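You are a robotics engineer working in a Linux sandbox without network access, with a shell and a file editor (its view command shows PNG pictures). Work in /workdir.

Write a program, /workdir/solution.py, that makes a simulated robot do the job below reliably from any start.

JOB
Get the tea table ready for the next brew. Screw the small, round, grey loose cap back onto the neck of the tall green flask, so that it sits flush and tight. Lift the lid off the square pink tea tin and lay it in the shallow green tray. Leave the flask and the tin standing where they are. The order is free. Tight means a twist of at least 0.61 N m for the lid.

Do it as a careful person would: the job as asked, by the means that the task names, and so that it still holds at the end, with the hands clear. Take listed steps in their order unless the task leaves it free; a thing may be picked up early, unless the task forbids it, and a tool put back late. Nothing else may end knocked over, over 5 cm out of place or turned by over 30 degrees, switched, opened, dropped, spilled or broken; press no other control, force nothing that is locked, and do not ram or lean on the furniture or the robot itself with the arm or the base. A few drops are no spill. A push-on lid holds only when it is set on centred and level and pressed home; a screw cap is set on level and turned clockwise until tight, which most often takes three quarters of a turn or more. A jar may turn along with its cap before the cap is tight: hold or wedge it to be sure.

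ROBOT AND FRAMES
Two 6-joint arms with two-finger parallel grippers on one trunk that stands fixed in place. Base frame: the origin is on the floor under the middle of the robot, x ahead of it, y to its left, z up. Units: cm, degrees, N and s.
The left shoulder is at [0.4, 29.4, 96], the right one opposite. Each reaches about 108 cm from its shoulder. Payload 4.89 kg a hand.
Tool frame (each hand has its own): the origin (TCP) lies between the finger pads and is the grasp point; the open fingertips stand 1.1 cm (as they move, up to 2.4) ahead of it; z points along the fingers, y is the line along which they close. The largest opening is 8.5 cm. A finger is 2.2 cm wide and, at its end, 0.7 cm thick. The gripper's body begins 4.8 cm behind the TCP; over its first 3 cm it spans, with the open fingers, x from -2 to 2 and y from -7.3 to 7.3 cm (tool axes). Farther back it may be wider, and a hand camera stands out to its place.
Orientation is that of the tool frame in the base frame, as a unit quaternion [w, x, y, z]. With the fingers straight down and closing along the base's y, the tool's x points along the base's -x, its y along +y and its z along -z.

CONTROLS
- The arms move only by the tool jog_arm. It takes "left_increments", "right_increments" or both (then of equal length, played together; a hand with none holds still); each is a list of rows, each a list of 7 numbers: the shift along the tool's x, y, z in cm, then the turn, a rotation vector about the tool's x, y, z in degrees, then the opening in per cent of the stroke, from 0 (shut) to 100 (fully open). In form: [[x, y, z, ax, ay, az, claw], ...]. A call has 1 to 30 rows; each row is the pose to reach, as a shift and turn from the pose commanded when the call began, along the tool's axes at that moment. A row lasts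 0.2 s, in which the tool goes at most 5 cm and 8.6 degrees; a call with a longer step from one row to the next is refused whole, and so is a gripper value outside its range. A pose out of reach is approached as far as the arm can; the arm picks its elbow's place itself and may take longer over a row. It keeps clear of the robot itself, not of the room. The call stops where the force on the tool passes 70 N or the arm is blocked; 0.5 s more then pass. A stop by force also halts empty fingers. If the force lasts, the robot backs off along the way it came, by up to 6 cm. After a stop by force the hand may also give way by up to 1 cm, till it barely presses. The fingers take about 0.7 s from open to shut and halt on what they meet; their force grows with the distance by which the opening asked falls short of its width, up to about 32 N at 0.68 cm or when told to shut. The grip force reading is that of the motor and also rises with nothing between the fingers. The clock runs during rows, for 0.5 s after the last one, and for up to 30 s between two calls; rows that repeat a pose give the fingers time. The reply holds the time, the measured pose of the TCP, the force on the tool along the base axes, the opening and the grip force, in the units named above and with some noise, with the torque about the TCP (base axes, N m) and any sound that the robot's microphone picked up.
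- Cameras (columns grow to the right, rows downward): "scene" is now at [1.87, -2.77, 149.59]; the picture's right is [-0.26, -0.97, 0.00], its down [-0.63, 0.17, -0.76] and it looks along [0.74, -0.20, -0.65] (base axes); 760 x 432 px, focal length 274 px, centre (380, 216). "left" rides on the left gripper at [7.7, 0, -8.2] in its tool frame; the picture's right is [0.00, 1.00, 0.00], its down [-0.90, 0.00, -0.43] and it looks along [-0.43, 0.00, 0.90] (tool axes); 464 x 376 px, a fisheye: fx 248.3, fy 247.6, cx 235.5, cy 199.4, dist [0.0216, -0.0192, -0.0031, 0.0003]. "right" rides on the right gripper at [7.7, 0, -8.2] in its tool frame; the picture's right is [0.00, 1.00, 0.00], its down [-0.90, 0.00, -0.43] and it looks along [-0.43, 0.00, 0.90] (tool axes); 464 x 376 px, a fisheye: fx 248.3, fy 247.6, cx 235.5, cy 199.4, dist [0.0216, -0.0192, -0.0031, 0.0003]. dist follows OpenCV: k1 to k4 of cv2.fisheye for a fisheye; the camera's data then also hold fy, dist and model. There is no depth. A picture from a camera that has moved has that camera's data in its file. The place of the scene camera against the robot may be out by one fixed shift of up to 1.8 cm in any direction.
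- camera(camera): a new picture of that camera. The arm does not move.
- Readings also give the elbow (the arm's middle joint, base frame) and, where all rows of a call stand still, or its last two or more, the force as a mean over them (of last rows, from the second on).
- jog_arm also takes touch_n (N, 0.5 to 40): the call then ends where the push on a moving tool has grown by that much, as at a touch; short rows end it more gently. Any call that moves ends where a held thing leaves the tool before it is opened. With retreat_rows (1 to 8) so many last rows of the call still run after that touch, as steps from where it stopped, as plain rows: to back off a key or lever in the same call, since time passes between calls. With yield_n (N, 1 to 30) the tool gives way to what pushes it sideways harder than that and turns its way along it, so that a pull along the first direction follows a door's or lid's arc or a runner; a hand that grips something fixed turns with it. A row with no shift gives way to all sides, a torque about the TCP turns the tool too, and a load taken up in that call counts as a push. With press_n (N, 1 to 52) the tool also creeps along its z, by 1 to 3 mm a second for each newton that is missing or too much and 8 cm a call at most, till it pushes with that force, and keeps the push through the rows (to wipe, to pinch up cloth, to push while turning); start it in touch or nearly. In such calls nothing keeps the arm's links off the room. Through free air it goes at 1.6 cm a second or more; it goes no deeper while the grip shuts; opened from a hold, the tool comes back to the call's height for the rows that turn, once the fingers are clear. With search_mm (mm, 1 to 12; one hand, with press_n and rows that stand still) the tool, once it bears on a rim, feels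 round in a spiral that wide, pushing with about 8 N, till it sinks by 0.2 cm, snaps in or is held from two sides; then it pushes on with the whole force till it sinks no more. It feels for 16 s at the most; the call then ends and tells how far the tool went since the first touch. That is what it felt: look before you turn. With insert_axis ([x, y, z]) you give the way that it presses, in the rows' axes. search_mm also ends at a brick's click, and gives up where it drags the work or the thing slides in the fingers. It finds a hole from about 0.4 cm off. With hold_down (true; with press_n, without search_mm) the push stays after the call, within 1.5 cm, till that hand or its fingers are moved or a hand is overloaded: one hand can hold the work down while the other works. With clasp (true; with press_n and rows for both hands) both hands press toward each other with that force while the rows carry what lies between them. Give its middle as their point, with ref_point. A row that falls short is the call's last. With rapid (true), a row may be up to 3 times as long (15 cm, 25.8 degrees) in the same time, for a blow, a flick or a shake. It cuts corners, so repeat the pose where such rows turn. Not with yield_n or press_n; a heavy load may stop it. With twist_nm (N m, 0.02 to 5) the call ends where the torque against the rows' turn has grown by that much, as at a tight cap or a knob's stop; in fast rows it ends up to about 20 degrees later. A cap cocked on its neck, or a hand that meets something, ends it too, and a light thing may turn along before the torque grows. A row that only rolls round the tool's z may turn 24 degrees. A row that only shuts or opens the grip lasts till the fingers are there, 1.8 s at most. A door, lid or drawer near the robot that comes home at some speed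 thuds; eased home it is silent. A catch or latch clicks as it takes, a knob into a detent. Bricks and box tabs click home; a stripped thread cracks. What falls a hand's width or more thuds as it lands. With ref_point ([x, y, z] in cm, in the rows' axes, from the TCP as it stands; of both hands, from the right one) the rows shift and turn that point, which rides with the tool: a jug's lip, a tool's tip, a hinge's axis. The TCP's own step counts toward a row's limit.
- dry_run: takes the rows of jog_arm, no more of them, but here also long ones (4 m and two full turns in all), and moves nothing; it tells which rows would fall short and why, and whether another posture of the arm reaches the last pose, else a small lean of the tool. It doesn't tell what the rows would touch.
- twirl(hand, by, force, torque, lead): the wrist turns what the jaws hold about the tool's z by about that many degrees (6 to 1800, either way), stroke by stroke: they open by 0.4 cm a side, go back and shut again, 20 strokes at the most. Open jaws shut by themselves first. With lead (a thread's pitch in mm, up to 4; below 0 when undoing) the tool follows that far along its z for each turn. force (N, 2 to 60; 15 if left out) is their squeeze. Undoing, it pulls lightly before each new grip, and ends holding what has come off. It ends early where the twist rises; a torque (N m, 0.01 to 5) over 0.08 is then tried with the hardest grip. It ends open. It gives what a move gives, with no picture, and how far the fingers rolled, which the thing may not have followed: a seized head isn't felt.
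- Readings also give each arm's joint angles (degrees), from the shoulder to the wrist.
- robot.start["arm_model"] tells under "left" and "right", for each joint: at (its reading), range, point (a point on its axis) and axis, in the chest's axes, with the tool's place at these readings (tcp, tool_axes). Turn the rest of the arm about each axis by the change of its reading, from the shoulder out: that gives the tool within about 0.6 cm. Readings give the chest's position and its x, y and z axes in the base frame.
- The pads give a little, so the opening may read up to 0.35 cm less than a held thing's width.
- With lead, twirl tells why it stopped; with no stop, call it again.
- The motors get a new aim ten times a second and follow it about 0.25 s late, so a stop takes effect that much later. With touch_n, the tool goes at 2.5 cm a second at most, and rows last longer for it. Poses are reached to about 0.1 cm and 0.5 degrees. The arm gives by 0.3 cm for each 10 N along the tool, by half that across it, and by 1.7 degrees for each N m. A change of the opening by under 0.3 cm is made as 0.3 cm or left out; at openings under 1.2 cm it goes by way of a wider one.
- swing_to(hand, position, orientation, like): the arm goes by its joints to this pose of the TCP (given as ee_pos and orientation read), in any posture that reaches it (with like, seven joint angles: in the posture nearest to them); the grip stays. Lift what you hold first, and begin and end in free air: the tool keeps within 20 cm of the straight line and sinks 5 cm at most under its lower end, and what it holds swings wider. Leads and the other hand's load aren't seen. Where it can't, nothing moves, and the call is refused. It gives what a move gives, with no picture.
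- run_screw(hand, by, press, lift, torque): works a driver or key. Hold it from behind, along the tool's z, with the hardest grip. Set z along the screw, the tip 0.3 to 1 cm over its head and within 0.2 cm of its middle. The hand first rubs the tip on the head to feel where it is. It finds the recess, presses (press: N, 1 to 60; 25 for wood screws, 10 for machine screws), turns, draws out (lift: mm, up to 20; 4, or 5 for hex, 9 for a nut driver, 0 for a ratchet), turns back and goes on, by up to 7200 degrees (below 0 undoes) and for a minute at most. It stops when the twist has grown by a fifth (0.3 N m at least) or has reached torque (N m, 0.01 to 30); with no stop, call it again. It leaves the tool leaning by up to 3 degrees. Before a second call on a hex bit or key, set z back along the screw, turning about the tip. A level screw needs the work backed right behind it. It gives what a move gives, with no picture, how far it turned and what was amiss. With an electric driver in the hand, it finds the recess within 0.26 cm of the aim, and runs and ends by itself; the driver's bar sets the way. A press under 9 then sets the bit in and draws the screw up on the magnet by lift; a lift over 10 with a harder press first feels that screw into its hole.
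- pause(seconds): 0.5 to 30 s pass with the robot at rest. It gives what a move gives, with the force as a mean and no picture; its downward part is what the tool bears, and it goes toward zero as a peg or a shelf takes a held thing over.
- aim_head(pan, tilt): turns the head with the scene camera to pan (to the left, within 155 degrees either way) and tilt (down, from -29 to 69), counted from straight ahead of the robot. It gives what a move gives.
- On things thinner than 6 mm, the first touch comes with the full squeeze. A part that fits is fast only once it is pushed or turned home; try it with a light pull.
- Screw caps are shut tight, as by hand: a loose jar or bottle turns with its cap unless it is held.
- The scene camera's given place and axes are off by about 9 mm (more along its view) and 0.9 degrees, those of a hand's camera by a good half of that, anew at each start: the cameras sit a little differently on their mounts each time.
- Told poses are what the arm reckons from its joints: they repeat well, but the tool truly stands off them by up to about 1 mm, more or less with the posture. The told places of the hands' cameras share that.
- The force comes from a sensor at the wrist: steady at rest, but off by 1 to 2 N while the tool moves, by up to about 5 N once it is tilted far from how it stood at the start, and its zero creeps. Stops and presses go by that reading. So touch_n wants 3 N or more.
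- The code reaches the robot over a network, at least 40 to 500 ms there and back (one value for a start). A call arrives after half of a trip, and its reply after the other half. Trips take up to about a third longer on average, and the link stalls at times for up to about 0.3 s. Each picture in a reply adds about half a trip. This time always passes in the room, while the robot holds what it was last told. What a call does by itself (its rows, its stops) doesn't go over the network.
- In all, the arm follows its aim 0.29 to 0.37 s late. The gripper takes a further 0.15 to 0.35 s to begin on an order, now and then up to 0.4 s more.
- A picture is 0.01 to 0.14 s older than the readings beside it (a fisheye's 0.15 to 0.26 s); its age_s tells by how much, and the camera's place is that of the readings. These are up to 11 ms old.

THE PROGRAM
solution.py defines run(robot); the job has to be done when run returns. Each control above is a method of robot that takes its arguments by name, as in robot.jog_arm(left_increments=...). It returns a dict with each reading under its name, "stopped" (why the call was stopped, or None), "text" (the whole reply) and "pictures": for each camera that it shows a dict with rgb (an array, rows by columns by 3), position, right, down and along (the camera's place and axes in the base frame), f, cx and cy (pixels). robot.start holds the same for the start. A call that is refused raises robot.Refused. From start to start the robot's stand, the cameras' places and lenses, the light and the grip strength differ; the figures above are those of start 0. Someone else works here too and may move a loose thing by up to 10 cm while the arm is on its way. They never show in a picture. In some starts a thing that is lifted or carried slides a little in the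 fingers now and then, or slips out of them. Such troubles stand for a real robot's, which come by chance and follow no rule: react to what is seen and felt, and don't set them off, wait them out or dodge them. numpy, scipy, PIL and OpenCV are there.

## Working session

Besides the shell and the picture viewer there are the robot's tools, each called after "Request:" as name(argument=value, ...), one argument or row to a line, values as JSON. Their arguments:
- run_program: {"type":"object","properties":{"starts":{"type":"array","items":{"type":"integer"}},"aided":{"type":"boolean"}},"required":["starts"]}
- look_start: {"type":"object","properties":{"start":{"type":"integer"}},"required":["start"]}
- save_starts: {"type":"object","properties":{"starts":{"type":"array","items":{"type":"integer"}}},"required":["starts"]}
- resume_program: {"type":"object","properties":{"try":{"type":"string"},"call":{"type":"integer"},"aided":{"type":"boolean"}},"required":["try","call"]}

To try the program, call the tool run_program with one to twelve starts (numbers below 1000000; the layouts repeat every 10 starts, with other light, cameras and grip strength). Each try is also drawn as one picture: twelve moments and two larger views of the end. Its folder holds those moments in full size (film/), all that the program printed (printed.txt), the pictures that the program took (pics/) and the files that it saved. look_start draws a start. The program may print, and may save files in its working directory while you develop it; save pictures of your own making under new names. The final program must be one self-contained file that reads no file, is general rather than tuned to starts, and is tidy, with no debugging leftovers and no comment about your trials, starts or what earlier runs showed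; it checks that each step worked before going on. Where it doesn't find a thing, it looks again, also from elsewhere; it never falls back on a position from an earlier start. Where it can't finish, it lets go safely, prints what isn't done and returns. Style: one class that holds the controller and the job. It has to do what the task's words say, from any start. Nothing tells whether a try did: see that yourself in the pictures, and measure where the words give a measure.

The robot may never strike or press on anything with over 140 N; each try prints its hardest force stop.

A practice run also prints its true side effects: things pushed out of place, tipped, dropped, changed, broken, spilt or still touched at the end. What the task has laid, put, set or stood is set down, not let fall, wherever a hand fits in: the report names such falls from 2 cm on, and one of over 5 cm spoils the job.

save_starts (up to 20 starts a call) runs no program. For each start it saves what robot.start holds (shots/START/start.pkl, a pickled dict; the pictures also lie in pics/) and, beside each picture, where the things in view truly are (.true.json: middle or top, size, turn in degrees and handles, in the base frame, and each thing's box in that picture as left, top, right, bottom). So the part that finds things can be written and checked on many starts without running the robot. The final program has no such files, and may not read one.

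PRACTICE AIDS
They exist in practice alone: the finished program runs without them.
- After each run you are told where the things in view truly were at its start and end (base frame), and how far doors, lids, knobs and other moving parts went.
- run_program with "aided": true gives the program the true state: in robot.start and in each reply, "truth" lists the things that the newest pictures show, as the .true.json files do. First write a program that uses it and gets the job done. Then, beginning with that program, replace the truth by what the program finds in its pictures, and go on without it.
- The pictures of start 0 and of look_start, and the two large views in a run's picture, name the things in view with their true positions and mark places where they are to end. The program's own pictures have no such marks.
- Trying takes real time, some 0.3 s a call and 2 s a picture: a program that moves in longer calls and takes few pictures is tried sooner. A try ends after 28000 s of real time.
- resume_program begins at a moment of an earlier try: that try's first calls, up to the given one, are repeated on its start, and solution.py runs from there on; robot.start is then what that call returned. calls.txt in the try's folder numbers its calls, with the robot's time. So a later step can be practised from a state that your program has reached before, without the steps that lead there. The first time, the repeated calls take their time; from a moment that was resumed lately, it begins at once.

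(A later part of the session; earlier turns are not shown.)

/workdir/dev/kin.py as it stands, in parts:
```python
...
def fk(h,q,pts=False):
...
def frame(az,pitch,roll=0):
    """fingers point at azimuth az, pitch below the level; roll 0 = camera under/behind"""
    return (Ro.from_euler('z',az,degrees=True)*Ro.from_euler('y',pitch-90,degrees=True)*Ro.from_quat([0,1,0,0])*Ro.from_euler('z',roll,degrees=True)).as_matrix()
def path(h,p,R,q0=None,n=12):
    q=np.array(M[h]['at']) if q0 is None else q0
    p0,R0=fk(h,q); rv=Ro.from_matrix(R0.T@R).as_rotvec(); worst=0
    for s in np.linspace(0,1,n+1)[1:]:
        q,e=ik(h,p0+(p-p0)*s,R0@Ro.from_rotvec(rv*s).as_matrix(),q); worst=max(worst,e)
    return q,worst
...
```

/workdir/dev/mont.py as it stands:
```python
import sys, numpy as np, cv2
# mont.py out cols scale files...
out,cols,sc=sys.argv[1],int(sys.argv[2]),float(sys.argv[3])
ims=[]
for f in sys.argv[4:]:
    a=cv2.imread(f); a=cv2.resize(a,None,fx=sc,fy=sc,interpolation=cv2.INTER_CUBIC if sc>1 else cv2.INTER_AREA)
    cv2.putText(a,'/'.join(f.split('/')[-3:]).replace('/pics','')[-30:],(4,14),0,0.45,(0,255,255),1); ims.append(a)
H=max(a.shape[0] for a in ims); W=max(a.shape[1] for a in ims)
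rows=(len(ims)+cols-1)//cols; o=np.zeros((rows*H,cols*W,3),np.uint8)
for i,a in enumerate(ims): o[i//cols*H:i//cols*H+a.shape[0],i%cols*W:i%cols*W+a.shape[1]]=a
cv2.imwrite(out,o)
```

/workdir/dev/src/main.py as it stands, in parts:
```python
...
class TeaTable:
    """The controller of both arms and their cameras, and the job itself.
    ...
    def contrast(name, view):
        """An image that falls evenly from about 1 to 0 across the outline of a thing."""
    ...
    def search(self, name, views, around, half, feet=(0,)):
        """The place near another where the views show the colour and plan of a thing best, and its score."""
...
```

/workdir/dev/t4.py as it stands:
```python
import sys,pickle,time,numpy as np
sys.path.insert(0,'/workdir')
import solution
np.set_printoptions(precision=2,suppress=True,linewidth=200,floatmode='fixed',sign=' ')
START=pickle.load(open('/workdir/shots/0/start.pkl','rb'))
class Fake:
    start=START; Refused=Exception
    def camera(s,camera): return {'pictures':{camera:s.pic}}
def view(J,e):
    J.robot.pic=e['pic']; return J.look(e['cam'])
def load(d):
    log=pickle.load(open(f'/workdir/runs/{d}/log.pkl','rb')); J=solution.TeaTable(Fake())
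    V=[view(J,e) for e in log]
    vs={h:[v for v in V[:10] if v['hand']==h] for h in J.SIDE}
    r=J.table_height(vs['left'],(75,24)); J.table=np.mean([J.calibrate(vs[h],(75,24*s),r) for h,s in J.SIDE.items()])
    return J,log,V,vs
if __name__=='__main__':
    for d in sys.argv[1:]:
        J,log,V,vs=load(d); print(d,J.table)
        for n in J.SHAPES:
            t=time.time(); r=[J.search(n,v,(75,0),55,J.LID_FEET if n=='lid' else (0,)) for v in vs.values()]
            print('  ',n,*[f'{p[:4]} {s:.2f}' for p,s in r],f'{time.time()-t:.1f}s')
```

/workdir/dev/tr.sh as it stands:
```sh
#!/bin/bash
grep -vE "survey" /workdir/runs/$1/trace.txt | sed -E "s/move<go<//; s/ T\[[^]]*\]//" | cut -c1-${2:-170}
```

View /workdir/m.png

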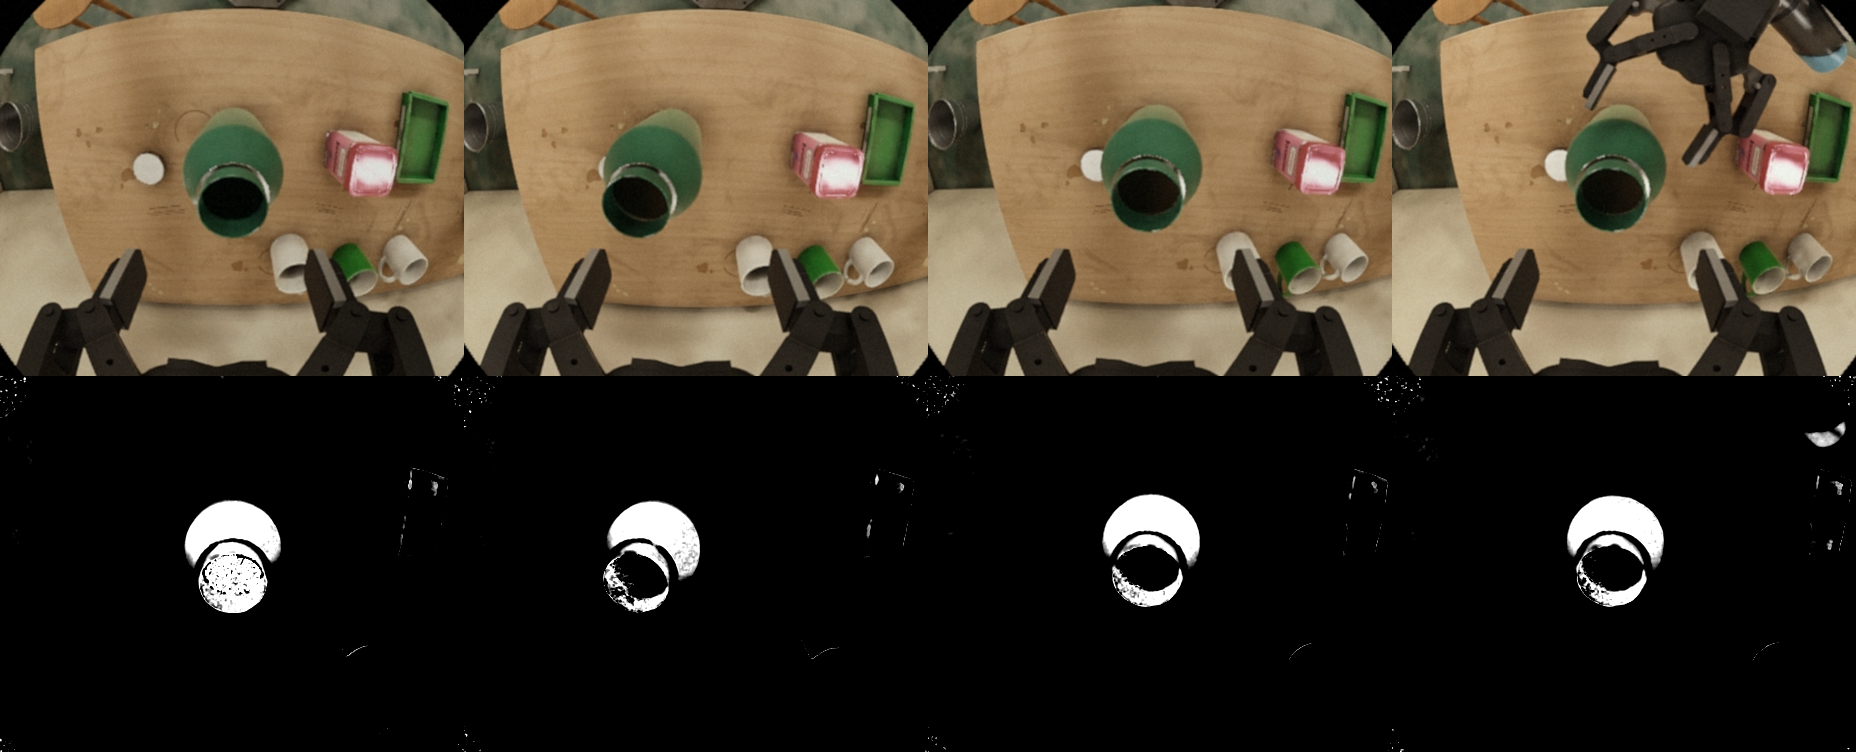

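```bash
cd /workdir; for s in 0; do echo == $s; cat runs/023_start$s/printed.txt; dev/tr.sh 023_start$s 190 | sed -E 's/<attempt<experiment//; s/<screw_cap//' | sed -n 30,100p; done
```

```text
== 0
flask moved by [10.  0.]
Trouble: the grip missed the cap
Trouble: the flask has been moved
Trouble: the flask has been moved
Trouble: the flask has been moved
Trouble: the flask has been moved
Trouble: the flask has been moved
Not done: screwing the cap on tight
28 t39.7 fly<park   R [51.98, -24.06, 113.17] F[0.1, 0.5, -0.4] w8.52 g0.0 j5.1
29 t41.3 fly<park   L [52.0, 24.02, 113.17] F[-0.5, -0.1, -0.1] w8.52 g0.1 j5.6
30 t43.8 fly<hover<hold_flask   R [76.0, -14.51, 113.1] F[-0.1, 0.0, 0.2] w8.52 g0.1 j10.9
31 tNone look<hover<hold_flask camera {'camera': 'right'}
      TRUE ('tea flask', (10.0, 10.0, 25.8)) (85.0, -14.9, 92.9, 0.0, 0)
     search ['flask', 14] [[86.0, -15.0, 0.0, 0.0, 0.0, 0.0], 0.51]
     fit ['flask'] [[84.85, -14.85, 0.0, 75.73, 0.0, 0.0], 0.97]
32 t47.8 enter<approach_flask<hold_flask   L [67.42, -4.92, 113.0] F[3.3, -0.1, -1.1] w8.52 g0.0 j-0.1
33 t49.5 enter<approach_flask<hold_flask   L [73.59, -8.31, 102.12] F[2.4, -0.9, -0.3] w8.52 g0.0 j0.4
34 tNone look<confirm<hold_flask camera {'camera': 'right'}
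     search ['flask', 14] [[86.35, -14.85, 0.0, 0.0, 0.0, 0.0], 0.51]
     fit ['flask'] [[84.81, -14.82, 0.0, 75.7, 0.0, 0.0], 0.96]
35 t52.1 enter<hold_flask  {'touch_n': 5} L [77.0, -10.39, 102.1] F[2.1, -0.9, -0.4] w8.52 g0.2 j-0.1
36 tNone look<confirm<hold_flask camera {'camera': 'right'}
     search ['flask', 14] [[86.31, -14.82, 0.0, 0.0, 0.0, 0.0], 0.5]
     fit ['flask'] [[84.78, -14.82, 0.0, 32.16, 0.0, 0.0], 0.92]
37 t54.6 enter<hold_flask  {'touch_n': 5} L [79.96, -12.04, 102.16] F[2.6, -0.5, 0.4] w8.52 g0.0 j-0.2
38 tNone look<confirm<hold_flask camera {'camera': 'right'}
     search ['flask', 14] [[85.78, -14.82, 0.0, 0.0, 0.0, 0.0], 0.45]
     fit ['flask'] [[84.76, -14.81, 0.0, 39.8, 0.0, 0.0], 0.89]
39 t57.9 enter<hold_flask  {'touch_n': 5} L [84.83, -14.77, 102.15] F[2.9, -0.4, -0.9] w8.52 g0.0 j0.3
40 t60.3 grip<hold_flask   L [84.76, -14.78, 102.37] F[0.6, -0.8, 2.6] w7.32 g17.5 j0.3
41 t61.4 lift<bear_down<hold_flask   L [84.74, -14.77, 102.37] F[1.2, -0.7, 8.7] w7.28 g17.1 j0.4
42 t62.4 lift<bear_down<hold_flask   L [84.74, -14.77, 102.37] F[1.6, -0.9, 9.7] w7.28 g17.4 j0.4
43 tNone look<confirm<hold_flask camera {'camera': 'right'}
      TRUE ('tea tin', (7.4, 7.4, 11.3)) (79.6, 3.7, 85.6, -7.0, 0)
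      TRUE ('lid', (8.2, 8.2, 1.8)) (79.6, 3.7, 90.7, -7.0, 0)
     search ['flask', 14] [[86.26, -14.81, 0.0, 0.0, 0.0, 0.0], 0.48]
     fit ['flask'] [[84.76, -14.78, 0.0, 32.86, 0.0, 0.0], 0.55]
44 t64.6 fly<hover<fetch_cap   R [79.98, -30.0, 113.18] F[-0.4, 0.0, 0.3] w8.52 g0.1 j-0.9
45 tNone look<hover<fetch_cap camera {'camera': 'right'}
     search ['cap', 14] [[80.0, -30.0, 0.0, 0.0, 0.0, 0.0], 1.0]
     fit ['cap'] [[80.02, -29.89, 0.0, 2.83, 0.0, 0.0], 1.0]
     choose_grip ['right', 30] [0, 90, 0]
46 t65.8 fly<descend<fetch_cap   R [79.91, -29.9, 113.11] F[-0.4, -0.2, 0.1] w8.52 g0.0 j-0.8
47 t68.3 descend<fetch_cap   R [79.99, -29.93, 88.04] F[-0.4, -0.1, 0.0] w8.52 g0.1 j-1.3
48 tNone look<confirm<fetch_cap camera {'camera': 'right'}
     search ['cap', 14] [[80.02, -29.89, 0.0, 0.0, 0.0, 0.0], 0.96]
     fit ['cap'] [[79.91, -29.84, 0.0, -1.05, 0.0, 0.0], 1.0]
49 t69.6 take_cap<fetch_cap   R [79.96, -29.85, 84.63] F[-0.5, 0.0, 0.3] w8.52 g0.0 j-0.7
50 t71.3 take_cap<fetch_cap  {'touch_n': 5} R [79.88, -29.83, 82.49] F[-0.2, -0.3, -0.2] w8.52 g0.0 j-0.7
51 t73.6 grip<take_cap<fetch_cap   R [79.87, -29.83, 82.54] F[0.4, -0.1, 2.2] w5.72 g32.0 j-0.7
52 t76.3 carry<fetch_cap   R [80.06, -29.96, 110.49] F[-0.6, -0.1, -0.9] w5.72 g31.9 j-0.8
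53 t79.3 carry<fetch_cap   R [83.08, -15.39, 110.53] F[0.0, -0.2, 0.2] w5.72 g31.2 j9.8
54 t80.4 carry<fetch_cap   R [84.72, -14.75, 109.51] F[-0.5, -0.1, -0.1] w5.72 g31.8 j9.5
55 t82.4 carry<fetch_cap  {'touch_n': 4} R [84.76, -14.76, 108.34] F[0.1, 0.1, 0.3] w5.72 g31.8 j9.5 | stopped in row 7 (right hand): the force on the tool chang
56 t84.0 grip<release<inspect_cap<spy_   R [84.74, -14.75, 108.35] F[-0.3, 0.2, -0.2] w8.52 g0.1 j9.5
57 t85.1 lift<inspect_cap<spy_   R [84.76, -14.75, 109.39] F[-0.4, -0.2, -0.3] w8.52 g0.0 j9.5
58 t86.4 inspect_cap<spy_   R [82.38, -15.66, 111.87] F[0.2, 0.0, 0.1] w8.52 g0.1 j9.2
59 t87.5 inspect_cap<spy_   R [82.38, -15.54, 112.0] F[-0.3, 0.0, -0.4] w8.52 g0.0 j9.3
60 tNone look<inspect_cap<spy_ camera {'camera': 'right'}
      TRUE ('tea flask', (10.0, 10.0, 25.8)) (85.1, -15.0, 92.9, 0.0, 0)
      TRUE ('tea tin', (7.4, 7.4, 11.3)) (79.6, 3.6, 85.6, -8.0, 0)
      TRUE ('lid', (5.8, 5.8, 1.8)) (84.8, -14.7, 106.0, 3.0, 21)
      TRUE ('lid', (8.2, 8.2, 1.8)) (79.6, 3.6, 90.7, -8.0, 0)
     search ['cap', 2] [[84.76, -14.28, 24.7, 0.0, 0.0, 0.0], 0.79]
     fit ['cap'] [[83.22, -15.01, 26.73, 0.0, 0.0, 0.0], 0.62]
     inspect_cap [] [[83.22, -15.01, 26.73, 0.0, 0.0, 0.0], 'crooked']
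61 t89.0 take_cap   R [84.69, -14.8, 109.29] F[-0.9, -0.2, 0.5] w8.52 g0.1 j10.0
62 t90.7 take_cap  {'touch_n': 5} R [84.76, -14.75, 107.19] F[-0.1, 0.1, -0.1] w8.52 g0.0 j9.9
63 t93.0 grip<take_cap   R [84.73, -14.74, 107.23] F[-0.4, 1.3, 1.8] w6.0 g31.7 j9.8
64 t94.5 grip<release<withdraw<park   R [84.8, -14.76, 107.16] F[-0.3, -0.3, -0.2] w8.52 g0.1 j10.0
65 t95.7 lift<withdraw<park   R [84.66, -14.82, 110.16] F[-0.1, -0.1, 0.0] w8.52 g0.1 j9.9
66 t97.0 fly<withdraw<park   R [81.84, -15.8, 113.16] F[0.0, 0.0, -0.7] w8.52 g0.1 j9.5
67 t99.7 fly<park   R [52.09, -24.18, 113.18] F[0.5, -0.1, -0.1] w8.52 g0.0 j5.0
68 t102.2 grip<release<withdraw<park   L [84.71, -14.75, 102.51] F[2.9, -0.5, -0.2] w8.52 g0.0 j0.4
69 t103.5 withdraw<park   L [80.01, -12.02, 101.99] F[3.3, -0.8, -0.5] w8.52 g0.1 j0.0
70 t104.5 withdraw<park   L [77.05, -10.46, 102.13] F[3.2, -0.8, -0.5] w8.52 g0.1 j-0.4
71 t105.8 withdraw<park   L [73.58, -8.25, 102.12] F[2.6, -0.6, -0.6] w8.52 g0.1 j0.7
72 t107.5 withdraw<park   L [67.41, -4.98, 112.99] F[3.4, -0.7, -0.7] w8.52 g0.1 j-0.3
73 t111.2 withdraw<park   L [52.0, 24.01, 113.2] F[-0.3, -0.2, 0.6] w8.52 g0.1 j5.7
```

View /workdir/runs/023_start0/film.png

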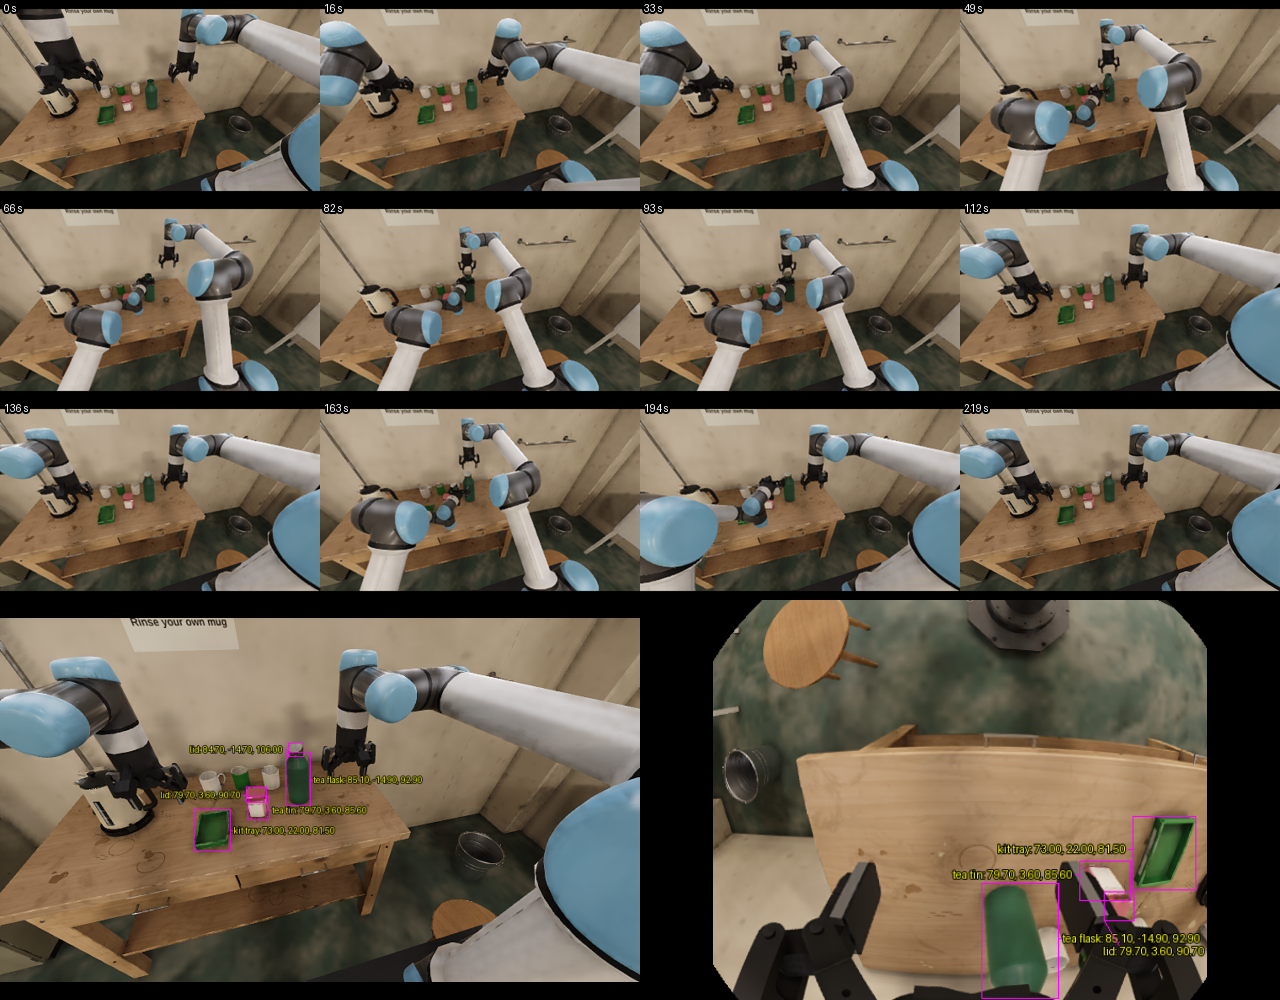

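```bash
cd /workdir/dev; cat kin.py | head -40; python - <<'E'
import pickle,numpy as np
from scipy.spatial.transform import Rotation as R
np.set_printoptions(precision=1,suppress=True)
S=pickle.load(open('/workdir/shots/0/start.pkl','rb'))
print(S['arm_model']['left'])
log=pickle.load(open('/workdir/runs/023_start0/log.pkl','rb'))
for e in log:
    if e['n'] in (38,43):
        r=e['read']; print(r['left_ee_pos'],r['left_joint angles'],r['left_elbow'])
E
```

```text
import pickle, numpy as np
from scipy.spatial.transform import Rotation as Ro
from scipy.optimize import least_squares
st=pickle.load(open('/workdir/shots/0/start.pkl','rb'))
M=st['arm_model']; CH=np.array([0,0,96.])
def fk(h,q,pts=False):
    m=M[h]; R=np.eye(3); t=np.zeros(3); P=[]
    for i in range(7):
        a=np.array(m['axis'][i]); p=np.array(m['point'][i])
        P.append(R@p+t+CH)
        if not a.any(): continue
        Ri=Ro.from_rotvec(a/np.linalg.norm(a)*np.radians(q[i]-m['at'][i])).as_matrix()
        t=R@(p-Ri@p)+t; R=R@Ri
    T=R@np.array(m['tcp'])+t+CH; A=R@np.array(m['tool_axes']).T
    return (T,A,P) if pts else (T,A)
def ik(h,p,R,q0):
    m=M[h]; idx=[0,1,3,4,5,6]
    lo=np.array([m['range'][i][0] for i in idx]); hi=np.array([m['range'][i][1] for i in idx])
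    def f(x):
        q=np.zeros(7); q[idx]=x; T,A=fk(h,q)
        return np.r_[T-p, 30*Ro.from_matrix(A@R.T).as_rotvec()]
    r=least_squares(f,np.clip(np.array(q0)[idx],lo+1e-3,hi-1e-3),bounds=(lo,hi))
    q=np.zeros(7); q[idx]=r.x
    return q,np.linalg.norm(r.fun)
def frame(az,pitch,roll=0):
    """fingers point at azimuth az, pitch below the level; roll 0 = camera under/behind"""
    return (Ro.from_euler('z',az,degrees=True)*Ro.from_euler('y',pitch-90,degrees=True)*Ro.from_quat([0,1,0,0])*Ro.from_euler('z',roll,degrees=True)).as_matrix()
def path(h,p,R,q0=None,n=12):
    q=np.array(M[h]['at']) if q0 is None else q0
    p0,R0=fk(h,q); rv=Ro.from_matrix(R0.T@R).as_rotvec(); worst=0
    for s in np.linspace(0,1,n+1)[1:]:
        q,e=ik(h,p0+(p-p0)*s,R0@Ro.from_rotvec(rv*s).as_matrix(),q); worst=max(worst,e)
    return q,worst
if __name__=='__main__':
    np.set_printoptions(precision=1,suppress=True,linewidth=170)
    print(frame(0,90),frame(0,0))
    for az in (0,-20,-40,-60,-80):
      for pitch in (0,20):
        q,e=path('left',np.array([75,-15,102.]),frame(az,pitch))
        print('L flask',az,pitch,q,round(e,2),[x for x in fk('left',q,True)[2][3:]])
{'at': [24.14, -9.77, 0.0, 78.06, 68.24, 89.98, 24.14], 'range': [[-170.0, 170.0], [-95.0, 112.0], [0.0, 0.0], [2.0, 164.0], [-66.0, 273.0], [-170.0, 170.0], [-175.0, 175.0]], 'point': [[6.0, 42.0, 0.0], [0.36, 29.41, 0.0], [0.36, 29.41, 0.0], [-0.87, 44.31, 41.88], [32.37, 29.42, 56.39], [27.17, 17.83, 56.39], [36.29, 13.74, 46.38]], 'axis': [[0.0, 0.0, -1.0], [0.4089, 0.9126, 0.0], [0.0, 0.0, 0.0], [0.4089, 0.9126, 0.0], [-0.4089, -0.9126, 0.0], [0.9126, -0.4089, -0.0008], [0.0009, 0.0, 1.0]], 'slides': [False, False, False, False, False, False, False], 'tcp': [36.28, 13.74, 32.17], 'tool_axes': [[-1.0, -0.0001, 0.0009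], [-0.0001, 1.0, 0.0], [-0.0009, 0.0, -1.0]]}
[79.96, -12.04, 102.16] [26.9, 59.4, 0.0, 71.4, 220.9, 86.9, -0.2] [38.31, 24.79, 117.7]
[84.74, -14.77, 102.37] [27.1, 66.1, 0.0, 56.4, 213.1, 87.1, 0.4] [40.31, 23.71, 113.2]
```

```bash
cd /workdir; ls runs/023_start0/film runs/023_start0/pics | head -60
```

```text
runs/023_start0/film:
00_0s.png
01_16s.png
02_33s.png
03_49s.png
04_66s.png
05_82s.png
06_93s.png
07_112s.png
08_136s.png
09_163s.png
10_194s.png
11_219s.png

runs/023_start0/pics:
000_left.json
000_left.png
000_right.json
000_right.png
000_scene.json
000_scene.png
002_left.json
002_left.png
003_right.json
003_right.png
006_left.json
006_left.png
007_right.json
007_right.png
009_left.json
009_left.png
010_right.json
010_right.png
013_left.json
013_left.png
014_right.json
014_right.png
017_left.json
017_left.png
018_right.json
018_right.png
021_right.json
021_right.png
039_right.json
039_right.png
043_right.json
043_right.png
045_right.json
045_right.png
048_right.json
048_right.png
054_right.json
054_right.png
056_right.json
056_right.png
060_right.json
060_right.png
076_right.json
076_right.png
096_right.json
```

```bash
cd /workdir/dev; python - <<'E'
from kin import *
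np.set_printoptions(precision=1,suppress=True,linewidth=170)
for F in ([75,-15],[70,-10],[85,-15]):
  for az,pitch in ((-30,0),(-30,10),(-30,20),(-15,0),(0,0),(-15,15)):
    q,e=path('left',np.array([*F,102.]),frame(az,pitch))
    P=fk('left',q,True)[2]
    print(F,az,pitch,q,round(e,2),[x-[*F,80] for x in P[3:]])
E
python mont.py ../m.png 2 1 ../runs/023_start0/film/04_66s.png ../runs/023_start0/pics/043_right.png
```

```text
[75, -15] -30 0 [ 31.3  57.4   0.   75.8 223.3  91.3  -0. ] 0.0 [array([-38.8,  37.8,  38.9]), array([-14.4,  23. ,  12. ]), array([-21. ,  12.1,  12. ]), array([-12.3,   7.1,  22. ])]
[75, -15] -30 10 [ 31.3  52.    0.   79.2 211.2  91.3   0.2] 0.0 [array([-40.8,  39. ,  42.2]), array([-15.5,  23.7,  16.4]), array([-22.1,  12.8,  16.4]), array([-12.1,   7. ,  24.5])]
[75, -15] -30 20 [ 31.3  47.4   0.   80.1 197.5  91.2   0.4] 0.0 [array([-42.6,  40.2,  44.8]), array([-16. ,  24. ,  20.9]), array([-22.6,  13.2,  20.9]), array([-11.6,   6.7,  26.9])]
[75, -15] -15 0 [ 36.7  60.1   0.   69.9 220.  111.7  -0. ] 0.0 [array([-39.9,  34.4,  37.2]), array([-15.8,  16.4,  12. ]), array([-23.4,   6.3,  12. ]), array([-13.7,   3.7,  22. ])]
[75, -15] 0 0 [ 41.2  65.3   0.   58.4 213.7 131.2  -0. ] 0.0 [array([-40.4,  31. ,  33.7]), array([-15.8,   9.6,  12. ]), array([-24.2,  -0. ,  12. ]), array([-14.2,  -0. ,  22. ])]
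[75, -15] -15 15 [ 36.5  52.    0.   74.9 200.8 110.7   5.8] 0.0 [array([-42.5,  36.5,  42.2]), array([-17.3,  17.9,  18.7]), array([-24.8,   7.7,  18.7]), array([-13.3,   3.6,  25.7])]
[70, -10] -30 0 [ 29.6  50.8   0.   91.1 231.9  89.6  -0. ] 0.0 [array([-35.7,  35.1,  42.9]), array([-14.7,  23.1,  12. ]), array([-21. ,  12.1,  12. ]), array([-12.3,   7.1,  22. ])]
[70, -10] -30 10 [ 29.6  45.1   0.   94.  219.1  89.6  -0.1] 0.0 [array([-38.2,  36.5,  46. ]), array([-15.9,  23.8,  16.4]), array([-22.2,  12.8,  16.4]), array([-12.1,   7. ,  24.5])]
[70, -10] -30 20 [ 29.6  40.1   0.   94.7 204.8  89.7  -0.1] 0.0 [array([-40.6,  37.9,  48.5]), array([-16.4,  24.1,  20.9]), array([-22.7,  13.1,  20.9]), array([-11.6,   6.7,  26.9])]
[70, -10] -15 0 [ 35.7  53.    0.   86.  229.  110.7  -0. ] 0.0 [array([-36.9,  31.6,  41.6]), array([-16. ,  16.6,  12. ]), array([-23.4,   6.3,  12. ]), array([-13.7,   3.7,  22. ])]
[70, -10] 0 0 [ 40.8  57.2   0.   76.5 223.6 130.8  -0. ] 0.0 [array([-37.4,  28.2,  39. ]), array([-15.9,   9.6,  12. ]), array([-24.2,  -0. ,  12. ]), array([-14.2,  -0. ,  22. ])]
[70, -10] -15 15 [ 35.5  44.6   0.   90.3 208.9 109.7   5.5] 0.0 [array([-40.1,  34.1,  46.3]), array([-17.5,  18. ,  18.7]), array([-24.8,   7.6,  18.6]), array([-13.3,   3.6,  25.7])]
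[85, -15] -30 0 [ 27.2  66.5   0.   55.7 212.3  87.2  -0. ] 0.0 [array([-44.7,  38.6,  32.9]), array([-15.2,  23.4,  12. ]), array([-21. ,  12.1,  12. ]), array([-12.3,   7.1,  22. ])]
[85, -15] -30 10 [ 27.2  61.    0.   60.  201.1  87.3  -0.5] 0.0 [array([-46.3,  39.4,  36.6]), array([-16.4,  24. ,  16.4]), array([-22.2,  12.7,  16.4]), array([-12.1,   7. ,  24.5])]
[85, -15] -30 20 [ 27.3  56.8   0.   61.2 188.   87.4  -0.9] 0.0 [array([-47.7,  40.1,  39.3]), array([-16.9,  24.2,  20.9]), array([-22.7,  12.9,  20.9]), array([-11.6,   6.7,  26.9])]
[85, -15] -15 0 [ 32.1  69.4   0.   49.6 209.  107.1  -0. ] 0.0 [array([-45.7,  35.3,  31. ]), array([-16.6,  17. ,  12. ]), array([-23.4,   6.3,  12. ]), array([-13.7,   3.7,  22. ])]
[85, -15] 0 0 [ 36.4  76.4   0.   34.6 201.  126.4  -0. ] 0.0 [array([-46.2,  31.9,  26. ]), array([-16.7,  10.2,  12. ]), array([-24.2,  -0. ,  12. ]), array([-14.2,  -0. ,  22. ])]
[85, -15] -15 15 [ 31.9  61.2   0.   56.  191.5 106.3   4.5] 0.0 [array([-47.8,  36.7,  36.5]), array([-18.2,  18.3,  18.6]), array([-24.9,   7.5,  18.6]), array([-13.3,   3.6,  25.7])]
```

View /workdir/m.png

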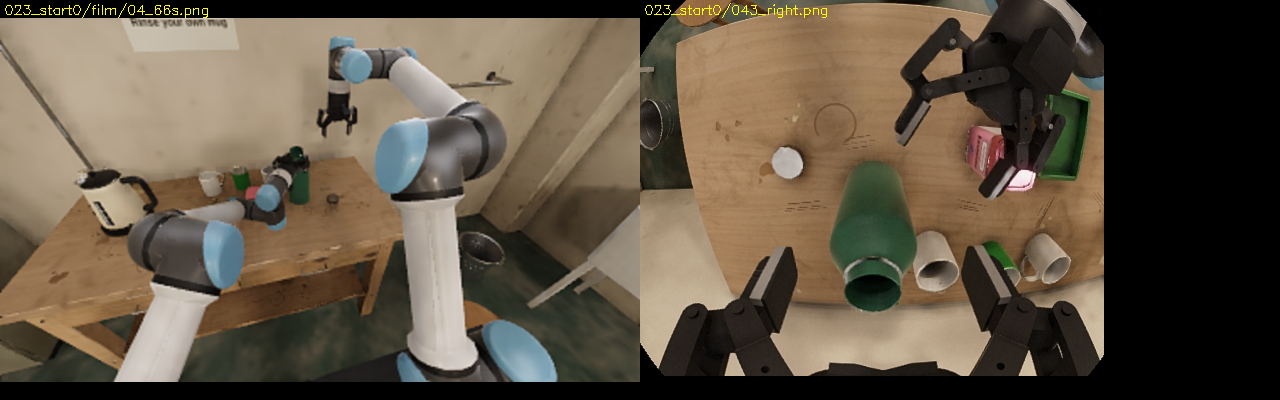

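```bash
cd /workdir; dev/tr.sh 023_start0 150 | sed -E 's/<attempt<experiment//; s/<screw_cap//' | sed -n 101,200p | grep -E "search|fit|hover" | head -14; echo; echo == 5;  cat runs/023_start5/printed.txt; dev/tr.sh 023_start5 200 | sed -E 's/<attempt<experiment//; s/<screw_cap//; s/<lay_lid//' | sed -n 30,66p
```

```text
75 t115.9 fly<hover<hold_flask   R [81.6, -15.91, 113.16] F[0.4, -0.2, -0.1] w8.52 g0.0 j9.7
76 tNone look<hover<hold_flask camera {'camera': 'right'}
     search ['flask', 14] [[80.76, -15.28, 0.0, 0.0, 0.0, 0.0], 0.41]
     fit ['flask'] [[84.96, -14.83, 0.0, 84.32, 0.0, 0.0], 0.61]
     search ['flask', 14] [[80.96, -15.33, 0.0, 0.0, 0.0, 0.0], 0.42]
     fit ['flask'] [[84.89, -14.82, 0.0, -67.86, 0.0, 0.0], 0.62]
     search ['flask', 14] [[80.89, -15.32, 0.0, 0.0, 0.0, 0.0], 0.41]
     fit ['flask'] [[86.06, -14.53, 0.0, 11.84, 0.0, 0.0], 0.66]
87 t139.5 fly<hover<hold_flask   R [81.77, -16.18, 113.11] F[0.0, -0.2, 0.1] w8.52 g0.1 j9.2
88 tNone look<hover<hold_flask camera {'camera': 'right'}
     search ['flask', 14] [[81.06, -15.53, 0.0, 0.0, 0.0, 0.0], 0.41]
     fit ['flask'] [[84.91, -14.85, 0.0, 32.33, 0.0, 0.0], 0.63]
     search ['flask', 14] [[80.91, -15.35, 0.0, 0.0, 0.0, 0.0], 0.41]
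     fit ['flask'] [[86.01, -14.5, 0.0, -87.26, 0.0, 0.0], 0.62]

== 5
flask moved by [1.7 9.8]
Trouble: the fingers do not get round the lid
Trouble: the flask is not in sight
Trouble: the fingers do not get round the lid
Trouble: the flask is not in sight
Trouble: the fingers do not get round the lid
Trouble: the flask is not in sight
Trouble: stopped in row 6 (left hand): the force on the tool passed its limit at 70 N (the readings are from after the stop); the commanded pose is now the measured one
Trouble: the flask is not in sight
Trouble: the fingers do not get round the lid
Trouble: the flask is not in sight
Trouble: the fingers do not get round the lid
Trouble: the flask is not in sight
Not done: laying the lid in the tray and screwing the cap on tight
28 t45.6 fly<hover   L [72.46, 27.0, 113.0] F[-0.1, 0.5, 0.2] w8.53 g0.0 j1.4
29 tNone look<hover camera {'camera': 'left'}
      TRUE ('tea flask', (10.0, 10.0, 25.8)) (76.6, -0.2, 92.9, 0.0, 0)
     search ['tray', 14] [[73.0, 27.0, 0.0, 0.0, 0.0, 0.0], 0.91]
     fit ['tray'] [[73.09, 26.8, 0.0, 0.22, 0.0, 0.0], 0.93]
30 t48.3 fly<hover   L [76.47, 9.95, 112.99] F[0.3, -0.3, 0.5] w8.53 g0.0 j14.5
31 tNone look<hover camera {'camera': 'left'}
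     search ['tin', 14] [[77.0, 9.5, 0.0, 0.0, 0.0, 0.0], 0.71]
     fit ['tin'] [[77.14, 9.77, 0.0, 0.33, 0.0, 0.0], 0.96]
     in_tray [] [np.False_]
     choose_grip ['left', 90] [0, 90, 0]
32 t50.0 fly<descend<move_lid   L [77.17, 9.8, 112.97] F[-0.5, -0.3, 0.1] w8.53 g0.0 j14.9
33 t52.0 descend<move_lid   L [77.17, 9.79, 95.43] F[0.2, 0.9, -0.3] w8.53 g0.1 j14.8
34 tNone look<confirm<move_lid camera {'camera': 'left'}
      TRUE ('tea flask', (10.0, 10.0, 25.8)) (76.9, -1.8, 93.2, 0.0, 7)
     search ['tin', 14] [[76.64, 9.77, 0.0, 0.0, 0.0, 0.0], 0.98]
     fit ['tin'] [[77.08, 9.85, 0.0, -0.27, 0.0, 0.0], 1.0]
35 t53.8 take_lid<move_lid   L [77.07, 9.84, 93.8] F[-0.3, 1.4, 1.3] w8.53 g0.0 j14.0
36 t55.0 take_lid<move_lid   L [77.09, 9.86, 93.22] F[-0.2, 1.0, 1.4] w8.53 g0.1 j13.9
37 t56.6 take_lid<move_lid  {'touch_n': 4} L [77.08, 9.87, 92.7] F[-0.3, 0.6, -0.2] w8.53 g0.0 j13.9 | stopped in row 4 (left hand): the force on the tool changed by as much
38 t58.2 press<take_lid<move_lid  {'press_n': 6} L [77.09, 9.85, 92.11] F[-0.3, 1.8, 2.2] w8.53 g0.1 j14.4
39 t59.5 take_lid<move_lid   L [77.05, 9.79, 93.6] F[0.2, 1.1, 0.0] w8.53 g0.0 j14.5
40 t60.8 take_lid<move_lid   L [77.16, 9.71, 93.66] F[0.0, 0.7, -0.7] w8.53 g0.1 j14.1
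41 t62.0 take_lid<move_lid   L [77.09, 9.66, 93.32] F[0.3, 1.7, 0.7] w8.53 g0.1 j14.1
42 t63.2 take_lid<move_lid  {'touch_n': 4} L [77.08, 9.67, 93.27] F[-0.1, 0.8, 0.0] w8.53 g0.0 j14.1 | stopped in row 2 (left hand): the force on the tool changed by as much
43 t64.9 press<take_lid<move_lid  {'press_n': 6} L [77.05, 9.66, 92.68] F[-0.4, 1.3, 1.5] w8.53 g0.0 j14.0
44 t66.1 take_lid<move_lid   L [77.05, 9.67, 94.12] F[-0.1, 1.2, -0.1] w8.53 g0.1 j14.1
45 t67.4 take_lid<move_lid   L [77.13, 9.45, 93.77] F[-0.1, 1.3, 0.9] w8.53 g0.0 j14.7
46 t68.7 take_lid<move_lid   L [77.05, 9.49, 93.26] F[0.2, 1.3, 1.4] w8.53 g0.2 j14.6
47 t70.1 take_lid<move_lid  {'touch_n': 4} L [77.05, 9.56, 92.83] F[0.4, 0.4, -0.1] w8.53 g0.1 j14.1 | stopped in row 3 (left hand): the force on the tool changed by as much
48 t71.7 press<take_lid<move_lid  {'press_n': 6} L [77.09, 9.55, 92.38] F[0.1, 2.1, 2.4] w8.53 g0.1 j14.2
49 t73.0 take_lid<move_lid   L [77.06, 9.49, 93.75] F[0.4, 0.8, -0.1] w8.53 g0.0 j14.3
50 t74.2 take_lid<move_lid   L [77.12, 9.32, 93.74] F[-0.6, 1.7, 1.2] w8.53 g0.1 j14.8
51 t75.5 take_lid<move_lid   L [77.03, 9.36, 93.31] F[-0.1, 0.7, 2.1] w8.53 g0.0 j14.6
52 t77.1 take_lid<move_lid  {'touch_n': 4} L [77.01, 9.31, 92.68] F[0.2, 0.6, 1.2] w8.53 g0.0 j14.8 | stopped in row 5 (left hand): the force on the tool changed by as much 
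53 t78.8 press<take_lid<move_lid  {'press_n': 6} L [77.01, 9.35, 92.65] F[-0.7, 1.7, 5.3] w8.57 g0.5 j14.8
54 t80.1 take_lid<move_lid   L [76.98, 9.36, 93.9] F[-0.6, 0.6, -0.5] w8.53 g0.0 j14.6
```

```bash
cd /workdir; cat > dev/t9.py <<'E'
from t5 import *
J,log,V,vs=load('023_start0')
ims=[]
for e,v in zip(log,V):
    if e['n'] in (17,76,88):
        g=lambda a:np.repeat((np.clip(a,0,1)*255).astype(np.uint8)[...,None],3,2)
        ims.append(np.vstack([x[60:330,100:370] for x in (v['rgb'][...,::-1],g(J.contrast('flask',v)*.7+.15),g(J.contrast('cap',v)*.7+.15))]))
cv2.imwrite('/workdir/m.png',np.hstack(ims))
E
cd dev && python t9.py
```

```text
(no output)
```

View /workdir/m.png

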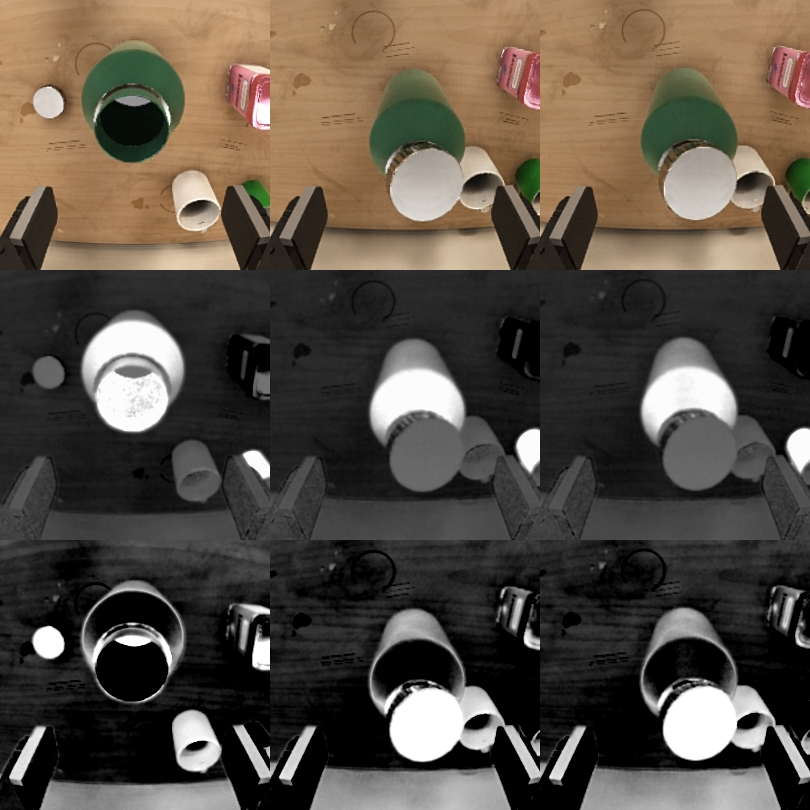

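```bash
cd /workdir/dev; nproc; cat > t10.py <<'E'
from t4 import *
import glob,os
from multiprocessing import Pool
def one(d):
    try: J,log,V,vs=load(d)
    except Exception as ex: return []
    out=[]; capz=0
    for e,v in zip(log,V):
        T={(t['name'],tuple(t.get('size',()))):t for t in e['truth'] or []}
        c=T.get(('lid',(5.8,5.8,1.8))); 
        if c: capz=c['centre'][2]
        f=T.get(('tea flask',(10.0,10.0,25.8)))
        if f and ('hold_flask' in e['stack'] or e['stack'][:3]==['look','hover','experiment']):
            out.append(dict(run=d,n=e['n'],table=J.table,mount=dict(J.mount),pic=e['pic'],cam=e['cam'],true=f['centre'],capped=capz>100,stack=e['stack']))
    return out
if __name__=='__main__':
    ds=[os.path.basename(p) for r in ('016','019','022','023') for p in sorted(glob.glob(f'/workdir/runs/{r}_*'))]
    with Pool(4) as p: D=sum(p.map(one,ds),[])
    pickle.dump(D,open('flasks.pkl','wb')); print(len(D),sum(d['capped'] for d in D))
E
OMP_NUM_THREADS=1 timeout 550 python t10.py
```

```text
2
180 13
```

```bash
cd /workdir/dev; cat > t11.py <<'E'
from t4 import *
import cv2
D=pickle.load(open('flasks.pkl','rb'))
J=solution.TeaTable(Fake())
def prep(d):
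    J.table=d['table']; J.mount=d['mount']; J.cap_fetched=d['capped']; return view(J,d)
base=solution.TeaTable.likeness
S0=solution.TeaTable.SHAPES['flask']
def filled(name,v):
    like=base(name,v)
    m=cv2.morphologyEx((like>0.5).astype(np.uint8),cv2.MORPH_OPEN,np.ones((5,5)))
    out=like.copy()
    for c in cv2.findContours(m,cv2.RETR_EXTERNAL,cv2.CHAIN_APPROX_SIMPLE)[0]: cv2.fillConvexPoly(out,cv2.convexHull(c),1)
    return out
if __name__=='__main__':
  V=[prep(d) for d in D]
  for label,lk,shape in [('base',base,S0),('body3',base,[S0[0][:3]]),('shoulder',base,[S0[0][1:3]]),('fill all',filled,S0),('fill body3',filled,[S0[0][:3]]),('fill shoulder',filled,[S0[0][1:3]]),('fill 20.4',filled,[S0[0][2:3]])]:
    J.likeness=lk; J.SHAPES=dict(J.SHAPES,flask=shape); E=[]
    for d,v in zip(D,V):
        J.table=d['table']; J.mount=d['mount']
        p,s=J.search('flask',[v],np.array(d['true'])+[.2,-.3,0],14); E.append((np.linalg.norm(p[:2]-d['true'][:2]),s,d['capped']))
    E=np.array(E); print(label,'err',np.percentile(E[:,0],[50,75,90,97,100]),'score',np.percentile(E[:,1],[0,3,10,50]),'capped',E[E[:,2]>0,0].max())
E
python t11.py
```

```text
base err [  1.06   3.31   4.31  14.09  14.36] score [ 0.16  0.28  0.37  0.51] capped 4.373785545725805
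body3 err [  0.73   0.85   1.71  10.05  13.00] score [ 0.18  0.29  0.32  0.45] capped 0.8544003745317507
shoulder err [  0.36   1.32   2.62   8.96  13.00] score [ 0.29  0.36  0.43  0.61] capped 1.3341664064126308
fill all err [  0.76   3.31   3.81  14.09  14.36] score [ 0.27  0.38  0.45  0.59] capped 3.811823710509181
fill body3 err [  0.73   0.83   1.81  10.28  14.52] score [ 0.22  0.35  0.38  0.58] capped 0.8544003745317507
fill shoulder err [  0.36   1.32   2.82   9.97  14.52] score [ 0.34  0.52  0.54  0.72] capped 1.3341664064126308
fill 20.4 err [  0.36   1.32   2.83  10.53  14.09] score [ 0.34  0.53  0.55  0.72] capped 1.8110770276274804
```

```bash
cd /workdir/dev; cat > t12.py <<'E'
from t11 import *
V=[prep(d) for d in D]
for label,shape in [('body3',[S0[0][:3]]),('body4',[S0[0]])]:
  J.SHAPES=dict(J.SHAPES,flask=shape); print(label)
  for d,v in zip(D,V):
    J.table=d['table']; J.mount=d['mount']
    p,s=J.search('flask',[v],np.array(d['true'])+[.2,-.3,0],14); e=p[:2]-d['true'][:2]
    if np.linalg.norm(e)>1.5: print(d['run'],d['n'],d['stack'][1],d['true'],'eye',np.array(v['position'][:2])-d['true'][:2],e,round(s,2))
E
python t12.py | head -60
```

```text
body3
019_start9 64 hold_flask [75.1, -15.0, 92.9] eye [-6.85  0.62] [ 1.70 -0.30] 0.52
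022_start0 17 hover [75.0, -15.0, 92.9] eye [-10.18  37.01] [-2.80  9.70] 0.29
022_start1 17 hover [70.0, -10.0, 92.9] eye [-9.64 36.84] [-1.80  7.70] 0.31
022_start11 17 hover [70.0, -10.0, 92.9] eye [-9.68 36.88] [-2.80 12.70] 0.23
022_start2 17 hover [75.0, -10.0, 92.9] eye [-10.38  37.04] [-3.30 12.20] 0.27
022_start5 17 hover [75.0, -10.0, 92.9] eye [-10.09  36.74] [-2.30  9.70] 0.29
022_start6 17 hover [75.0, -15.0, 92.9] eye [-10.27  37.04] [-2.30  9.70] 0.29
022_start7 17 hover [70.0, -10.0, 92.9] eye [-9.71 37.04] [-2.30 10.70] 0.28
022_start8 17 hover [75.0, -10.0, 92.9] eye [-10.30  36.90] [-2.80  9.70] 0.18
022_start9 17 hover [75.0, -15.0, 92.9] eye [-10.09  37.07] [-2.30 10.20] 0.35
023_start0 31 hover [85.0, -14.9, 92.9] eye [-16.74   0.43] [-1.80  0.20] 0.47
023_start0 43 confirm [85.0, -14.9, 92.9] eye [-16.79   0.44] [ 3.70  0.20] 0.41
023_start3 115 confirm [82.3, -21.9, 92.9] eye [-7.62  0.14] [ 1.70  0.20] 0.45
023_start3 157 confirm [82.4, -21.9, 92.9] eye [-7.77  0.25] [ 1.70  0.20] 0.44
023_start3 199 confirm [82.4, -21.8, 92.9] eye [-7.87  0.14] [ 1.70  0.20] 0.45
023_start3 233 confirm [82.5, -21.8, 92.9] eye [-8.03  0.25] [ 1.70  0.20] 0.46
023_start5 70 hover [76.7, -0.2, 92.9] eye [ -9.36 -10.27] [-1.30 -1.30] 0.47
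023_start5 289 hover [76.7, -0.3, 92.9] eye [-9.33 -0.85] [-1.80 -0.30] 0.32
023_start6 42 confirm [78.5, -24.4, 92.9] eye [-10.08   9.89] [ 1.20 -1.30] 0.29
body4
022_start0 17 hover [75.0, -15.0, 92.9] eye [-10.18  37.01] [-4.30 13.70] 0.31
022_start1 17 hover [70.0, -10.0, 92.9] eye [-9.64 36.84] [-3.80 13.20] 0.33
022_start11 17 hover [70.0, -10.0, 92.9] eye [-9.68 36.88] [-3.30 13.70] 0.23
022_start2 17 hover [75.0, -10.0, 92.9] eye [-10.38  37.04] [-3.80 13.70] 0.26
022_start5 17 hover [75.0, -10.0, 92.9] eye [-10.09  36.74] [-3.80 13.70] 0.31
022_start6 17 hover [75.0, -15.0, 92.9] eye [-10.27  37.04] [-4.30 13.70] 0.28
022_start7 17 hover [70.0, -10.0, 92.9] eye [-9.71 37.04] [-3.30 13.70] 0.27
022_start8 17 hover [75.0, -10.0, 92.9] eye [-10.30  36.90] [-4.30 13.70] 0.2
022_start9 17 hover [75.0, -15.0, 92.9] eye [-10.09  37.07] [-3.80 13.70] 0.35
023_start0 43 confirm [85.0, -14.9, 92.9] eye [-16.79   0.44] [ 1.70  0.20] 0.45
023_start0 76 hover [85.1, -14.9, 92.9] eye [-11.23  -0.83] [-3.80 -0.30] 0.32
023_start0 79 confirm [85.1, -14.9, 92.9] eye [-11.23  -0.83] [-3.80 -0.30] 0.33
023_start0 81 confirm [85.1, -14.9, 92.9] eye [-11.23  -0.83] [-3.80 -0.30] 0.32
023_start0 88 hover [85.1, -14.9, 92.9] eye [-11.06  -1.20] [-3.80 -0.30] 0.31
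023_start0 91 confirm [85.1, -14.9, 92.9] eye [-11.06  -1.20] [-3.80 -0.30] 0.32
023_start0 97 hover [85.1, -14.9, 92.9] eye [-11.08  -0.90] [-3.80 -0.30] 0.32
023_start0 100 confirm [85.1, -14.9, 92.9] eye [-11.10  -0.95] [-3.80 -0.30] 0.33
023_start0 102 confirm [85.1, -14.9, 92.9] eye [-11.10  -0.95] [-3.80 -0.30] 0.32
023_start0 109 hover [85.1, -14.9, 92.9] eye [-11.10  -0.86] [-3.80 -0.30] 0.32
023_start0 112 confirm [85.1, -14.9, 92.9] eye [-11.09  -0.88] [-3.80 -0.30] 0.33
023_start0 114 confirm [85.1, -14.9, 92.9] eye [-11.09  -0.87] [-3.80 -0.30] 0.32
023_start0 121 hover [85.1, -14.9, 92.9] eye [-11.03  -0.93] [-3.80 -0.30] 0.32
023_start0 124 confirm [85.1, -14.9, 92.9] eye [-11.02  -0.93] [-3.80 -0.30] 0.32
023_start1 50 hover [60.1, -10.0, 92.9] eye [-7.15  0.96] [-2.80  0.20] 0.37
023_start1 53 confirm [60.1, -10.0, 92.9] eye [-7.14  0.93] [-2.80  0.20] 0.36
023_start1 55 confirm [60.1, -10.0, 92.9] eye [-7.14  0.93] [-2.80  0.20] 0.36
023_start1 57 confirm [60.1, -10.0, 92.9] eye [-7.14  0.93] [-2.80  0.20] 0.36
023_start1 86 hover [60.1, -10.1, 92.9] eye [-7.84 -0.48] [-2.80 -0.30] 0.37
023_start1 89 confirm [60.1, -10.1, 92.9] eye [-7.84 -0.49] [-2.80 -0.30] 0.38
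023_start1 91 confirm [60.1, -10.1, 92.9] eye [-7.84 -0.48] [-2.80 -0.30] 0.38
023_start1 93 confirm [60.1, -10.1, 92.9] eye [-7.84 -0.49] [-2.80 -0.30] 0.37
023_start1 97 confirm [60.1, -10.2, 92.9] eye [-7.87 -0.37] [ 1.70  0.20] 0.35
023_start1 122 hover [60.1, -10.1, 92.9] eye [-7.73  0.01] [-2.80 -0.30] 0.38
023_start1 125 confirm [60.1, -10.1, 92.9] eye [-7.74  0.00] [-2.80  0.20] 0.38
023_start1 127 confirm [60.1, -10.1, 92.9] eye [-7.74  0.00] [-2.80  0.20] 0.37
023_start1 129 confirm [60.1, -10.1, 92.9] eye [-7.74  0.00] [-2.80 -0.30] 0.37
023_start1 133 confirm [60.0, -10.1, 92.9] eye [-7.68  0.02] [ 1.70  0.20] 0.34
023_start10 31 hover [67.8, -7.9, 92.9] eye [ 0.40 -6.39] [-0.80 -2.30] 0.35
023_start10 34 confirm [67.8, -7.9, 92.9] eye [ 0.42 -6.44] [-0.80 -2.30] 0.34
```

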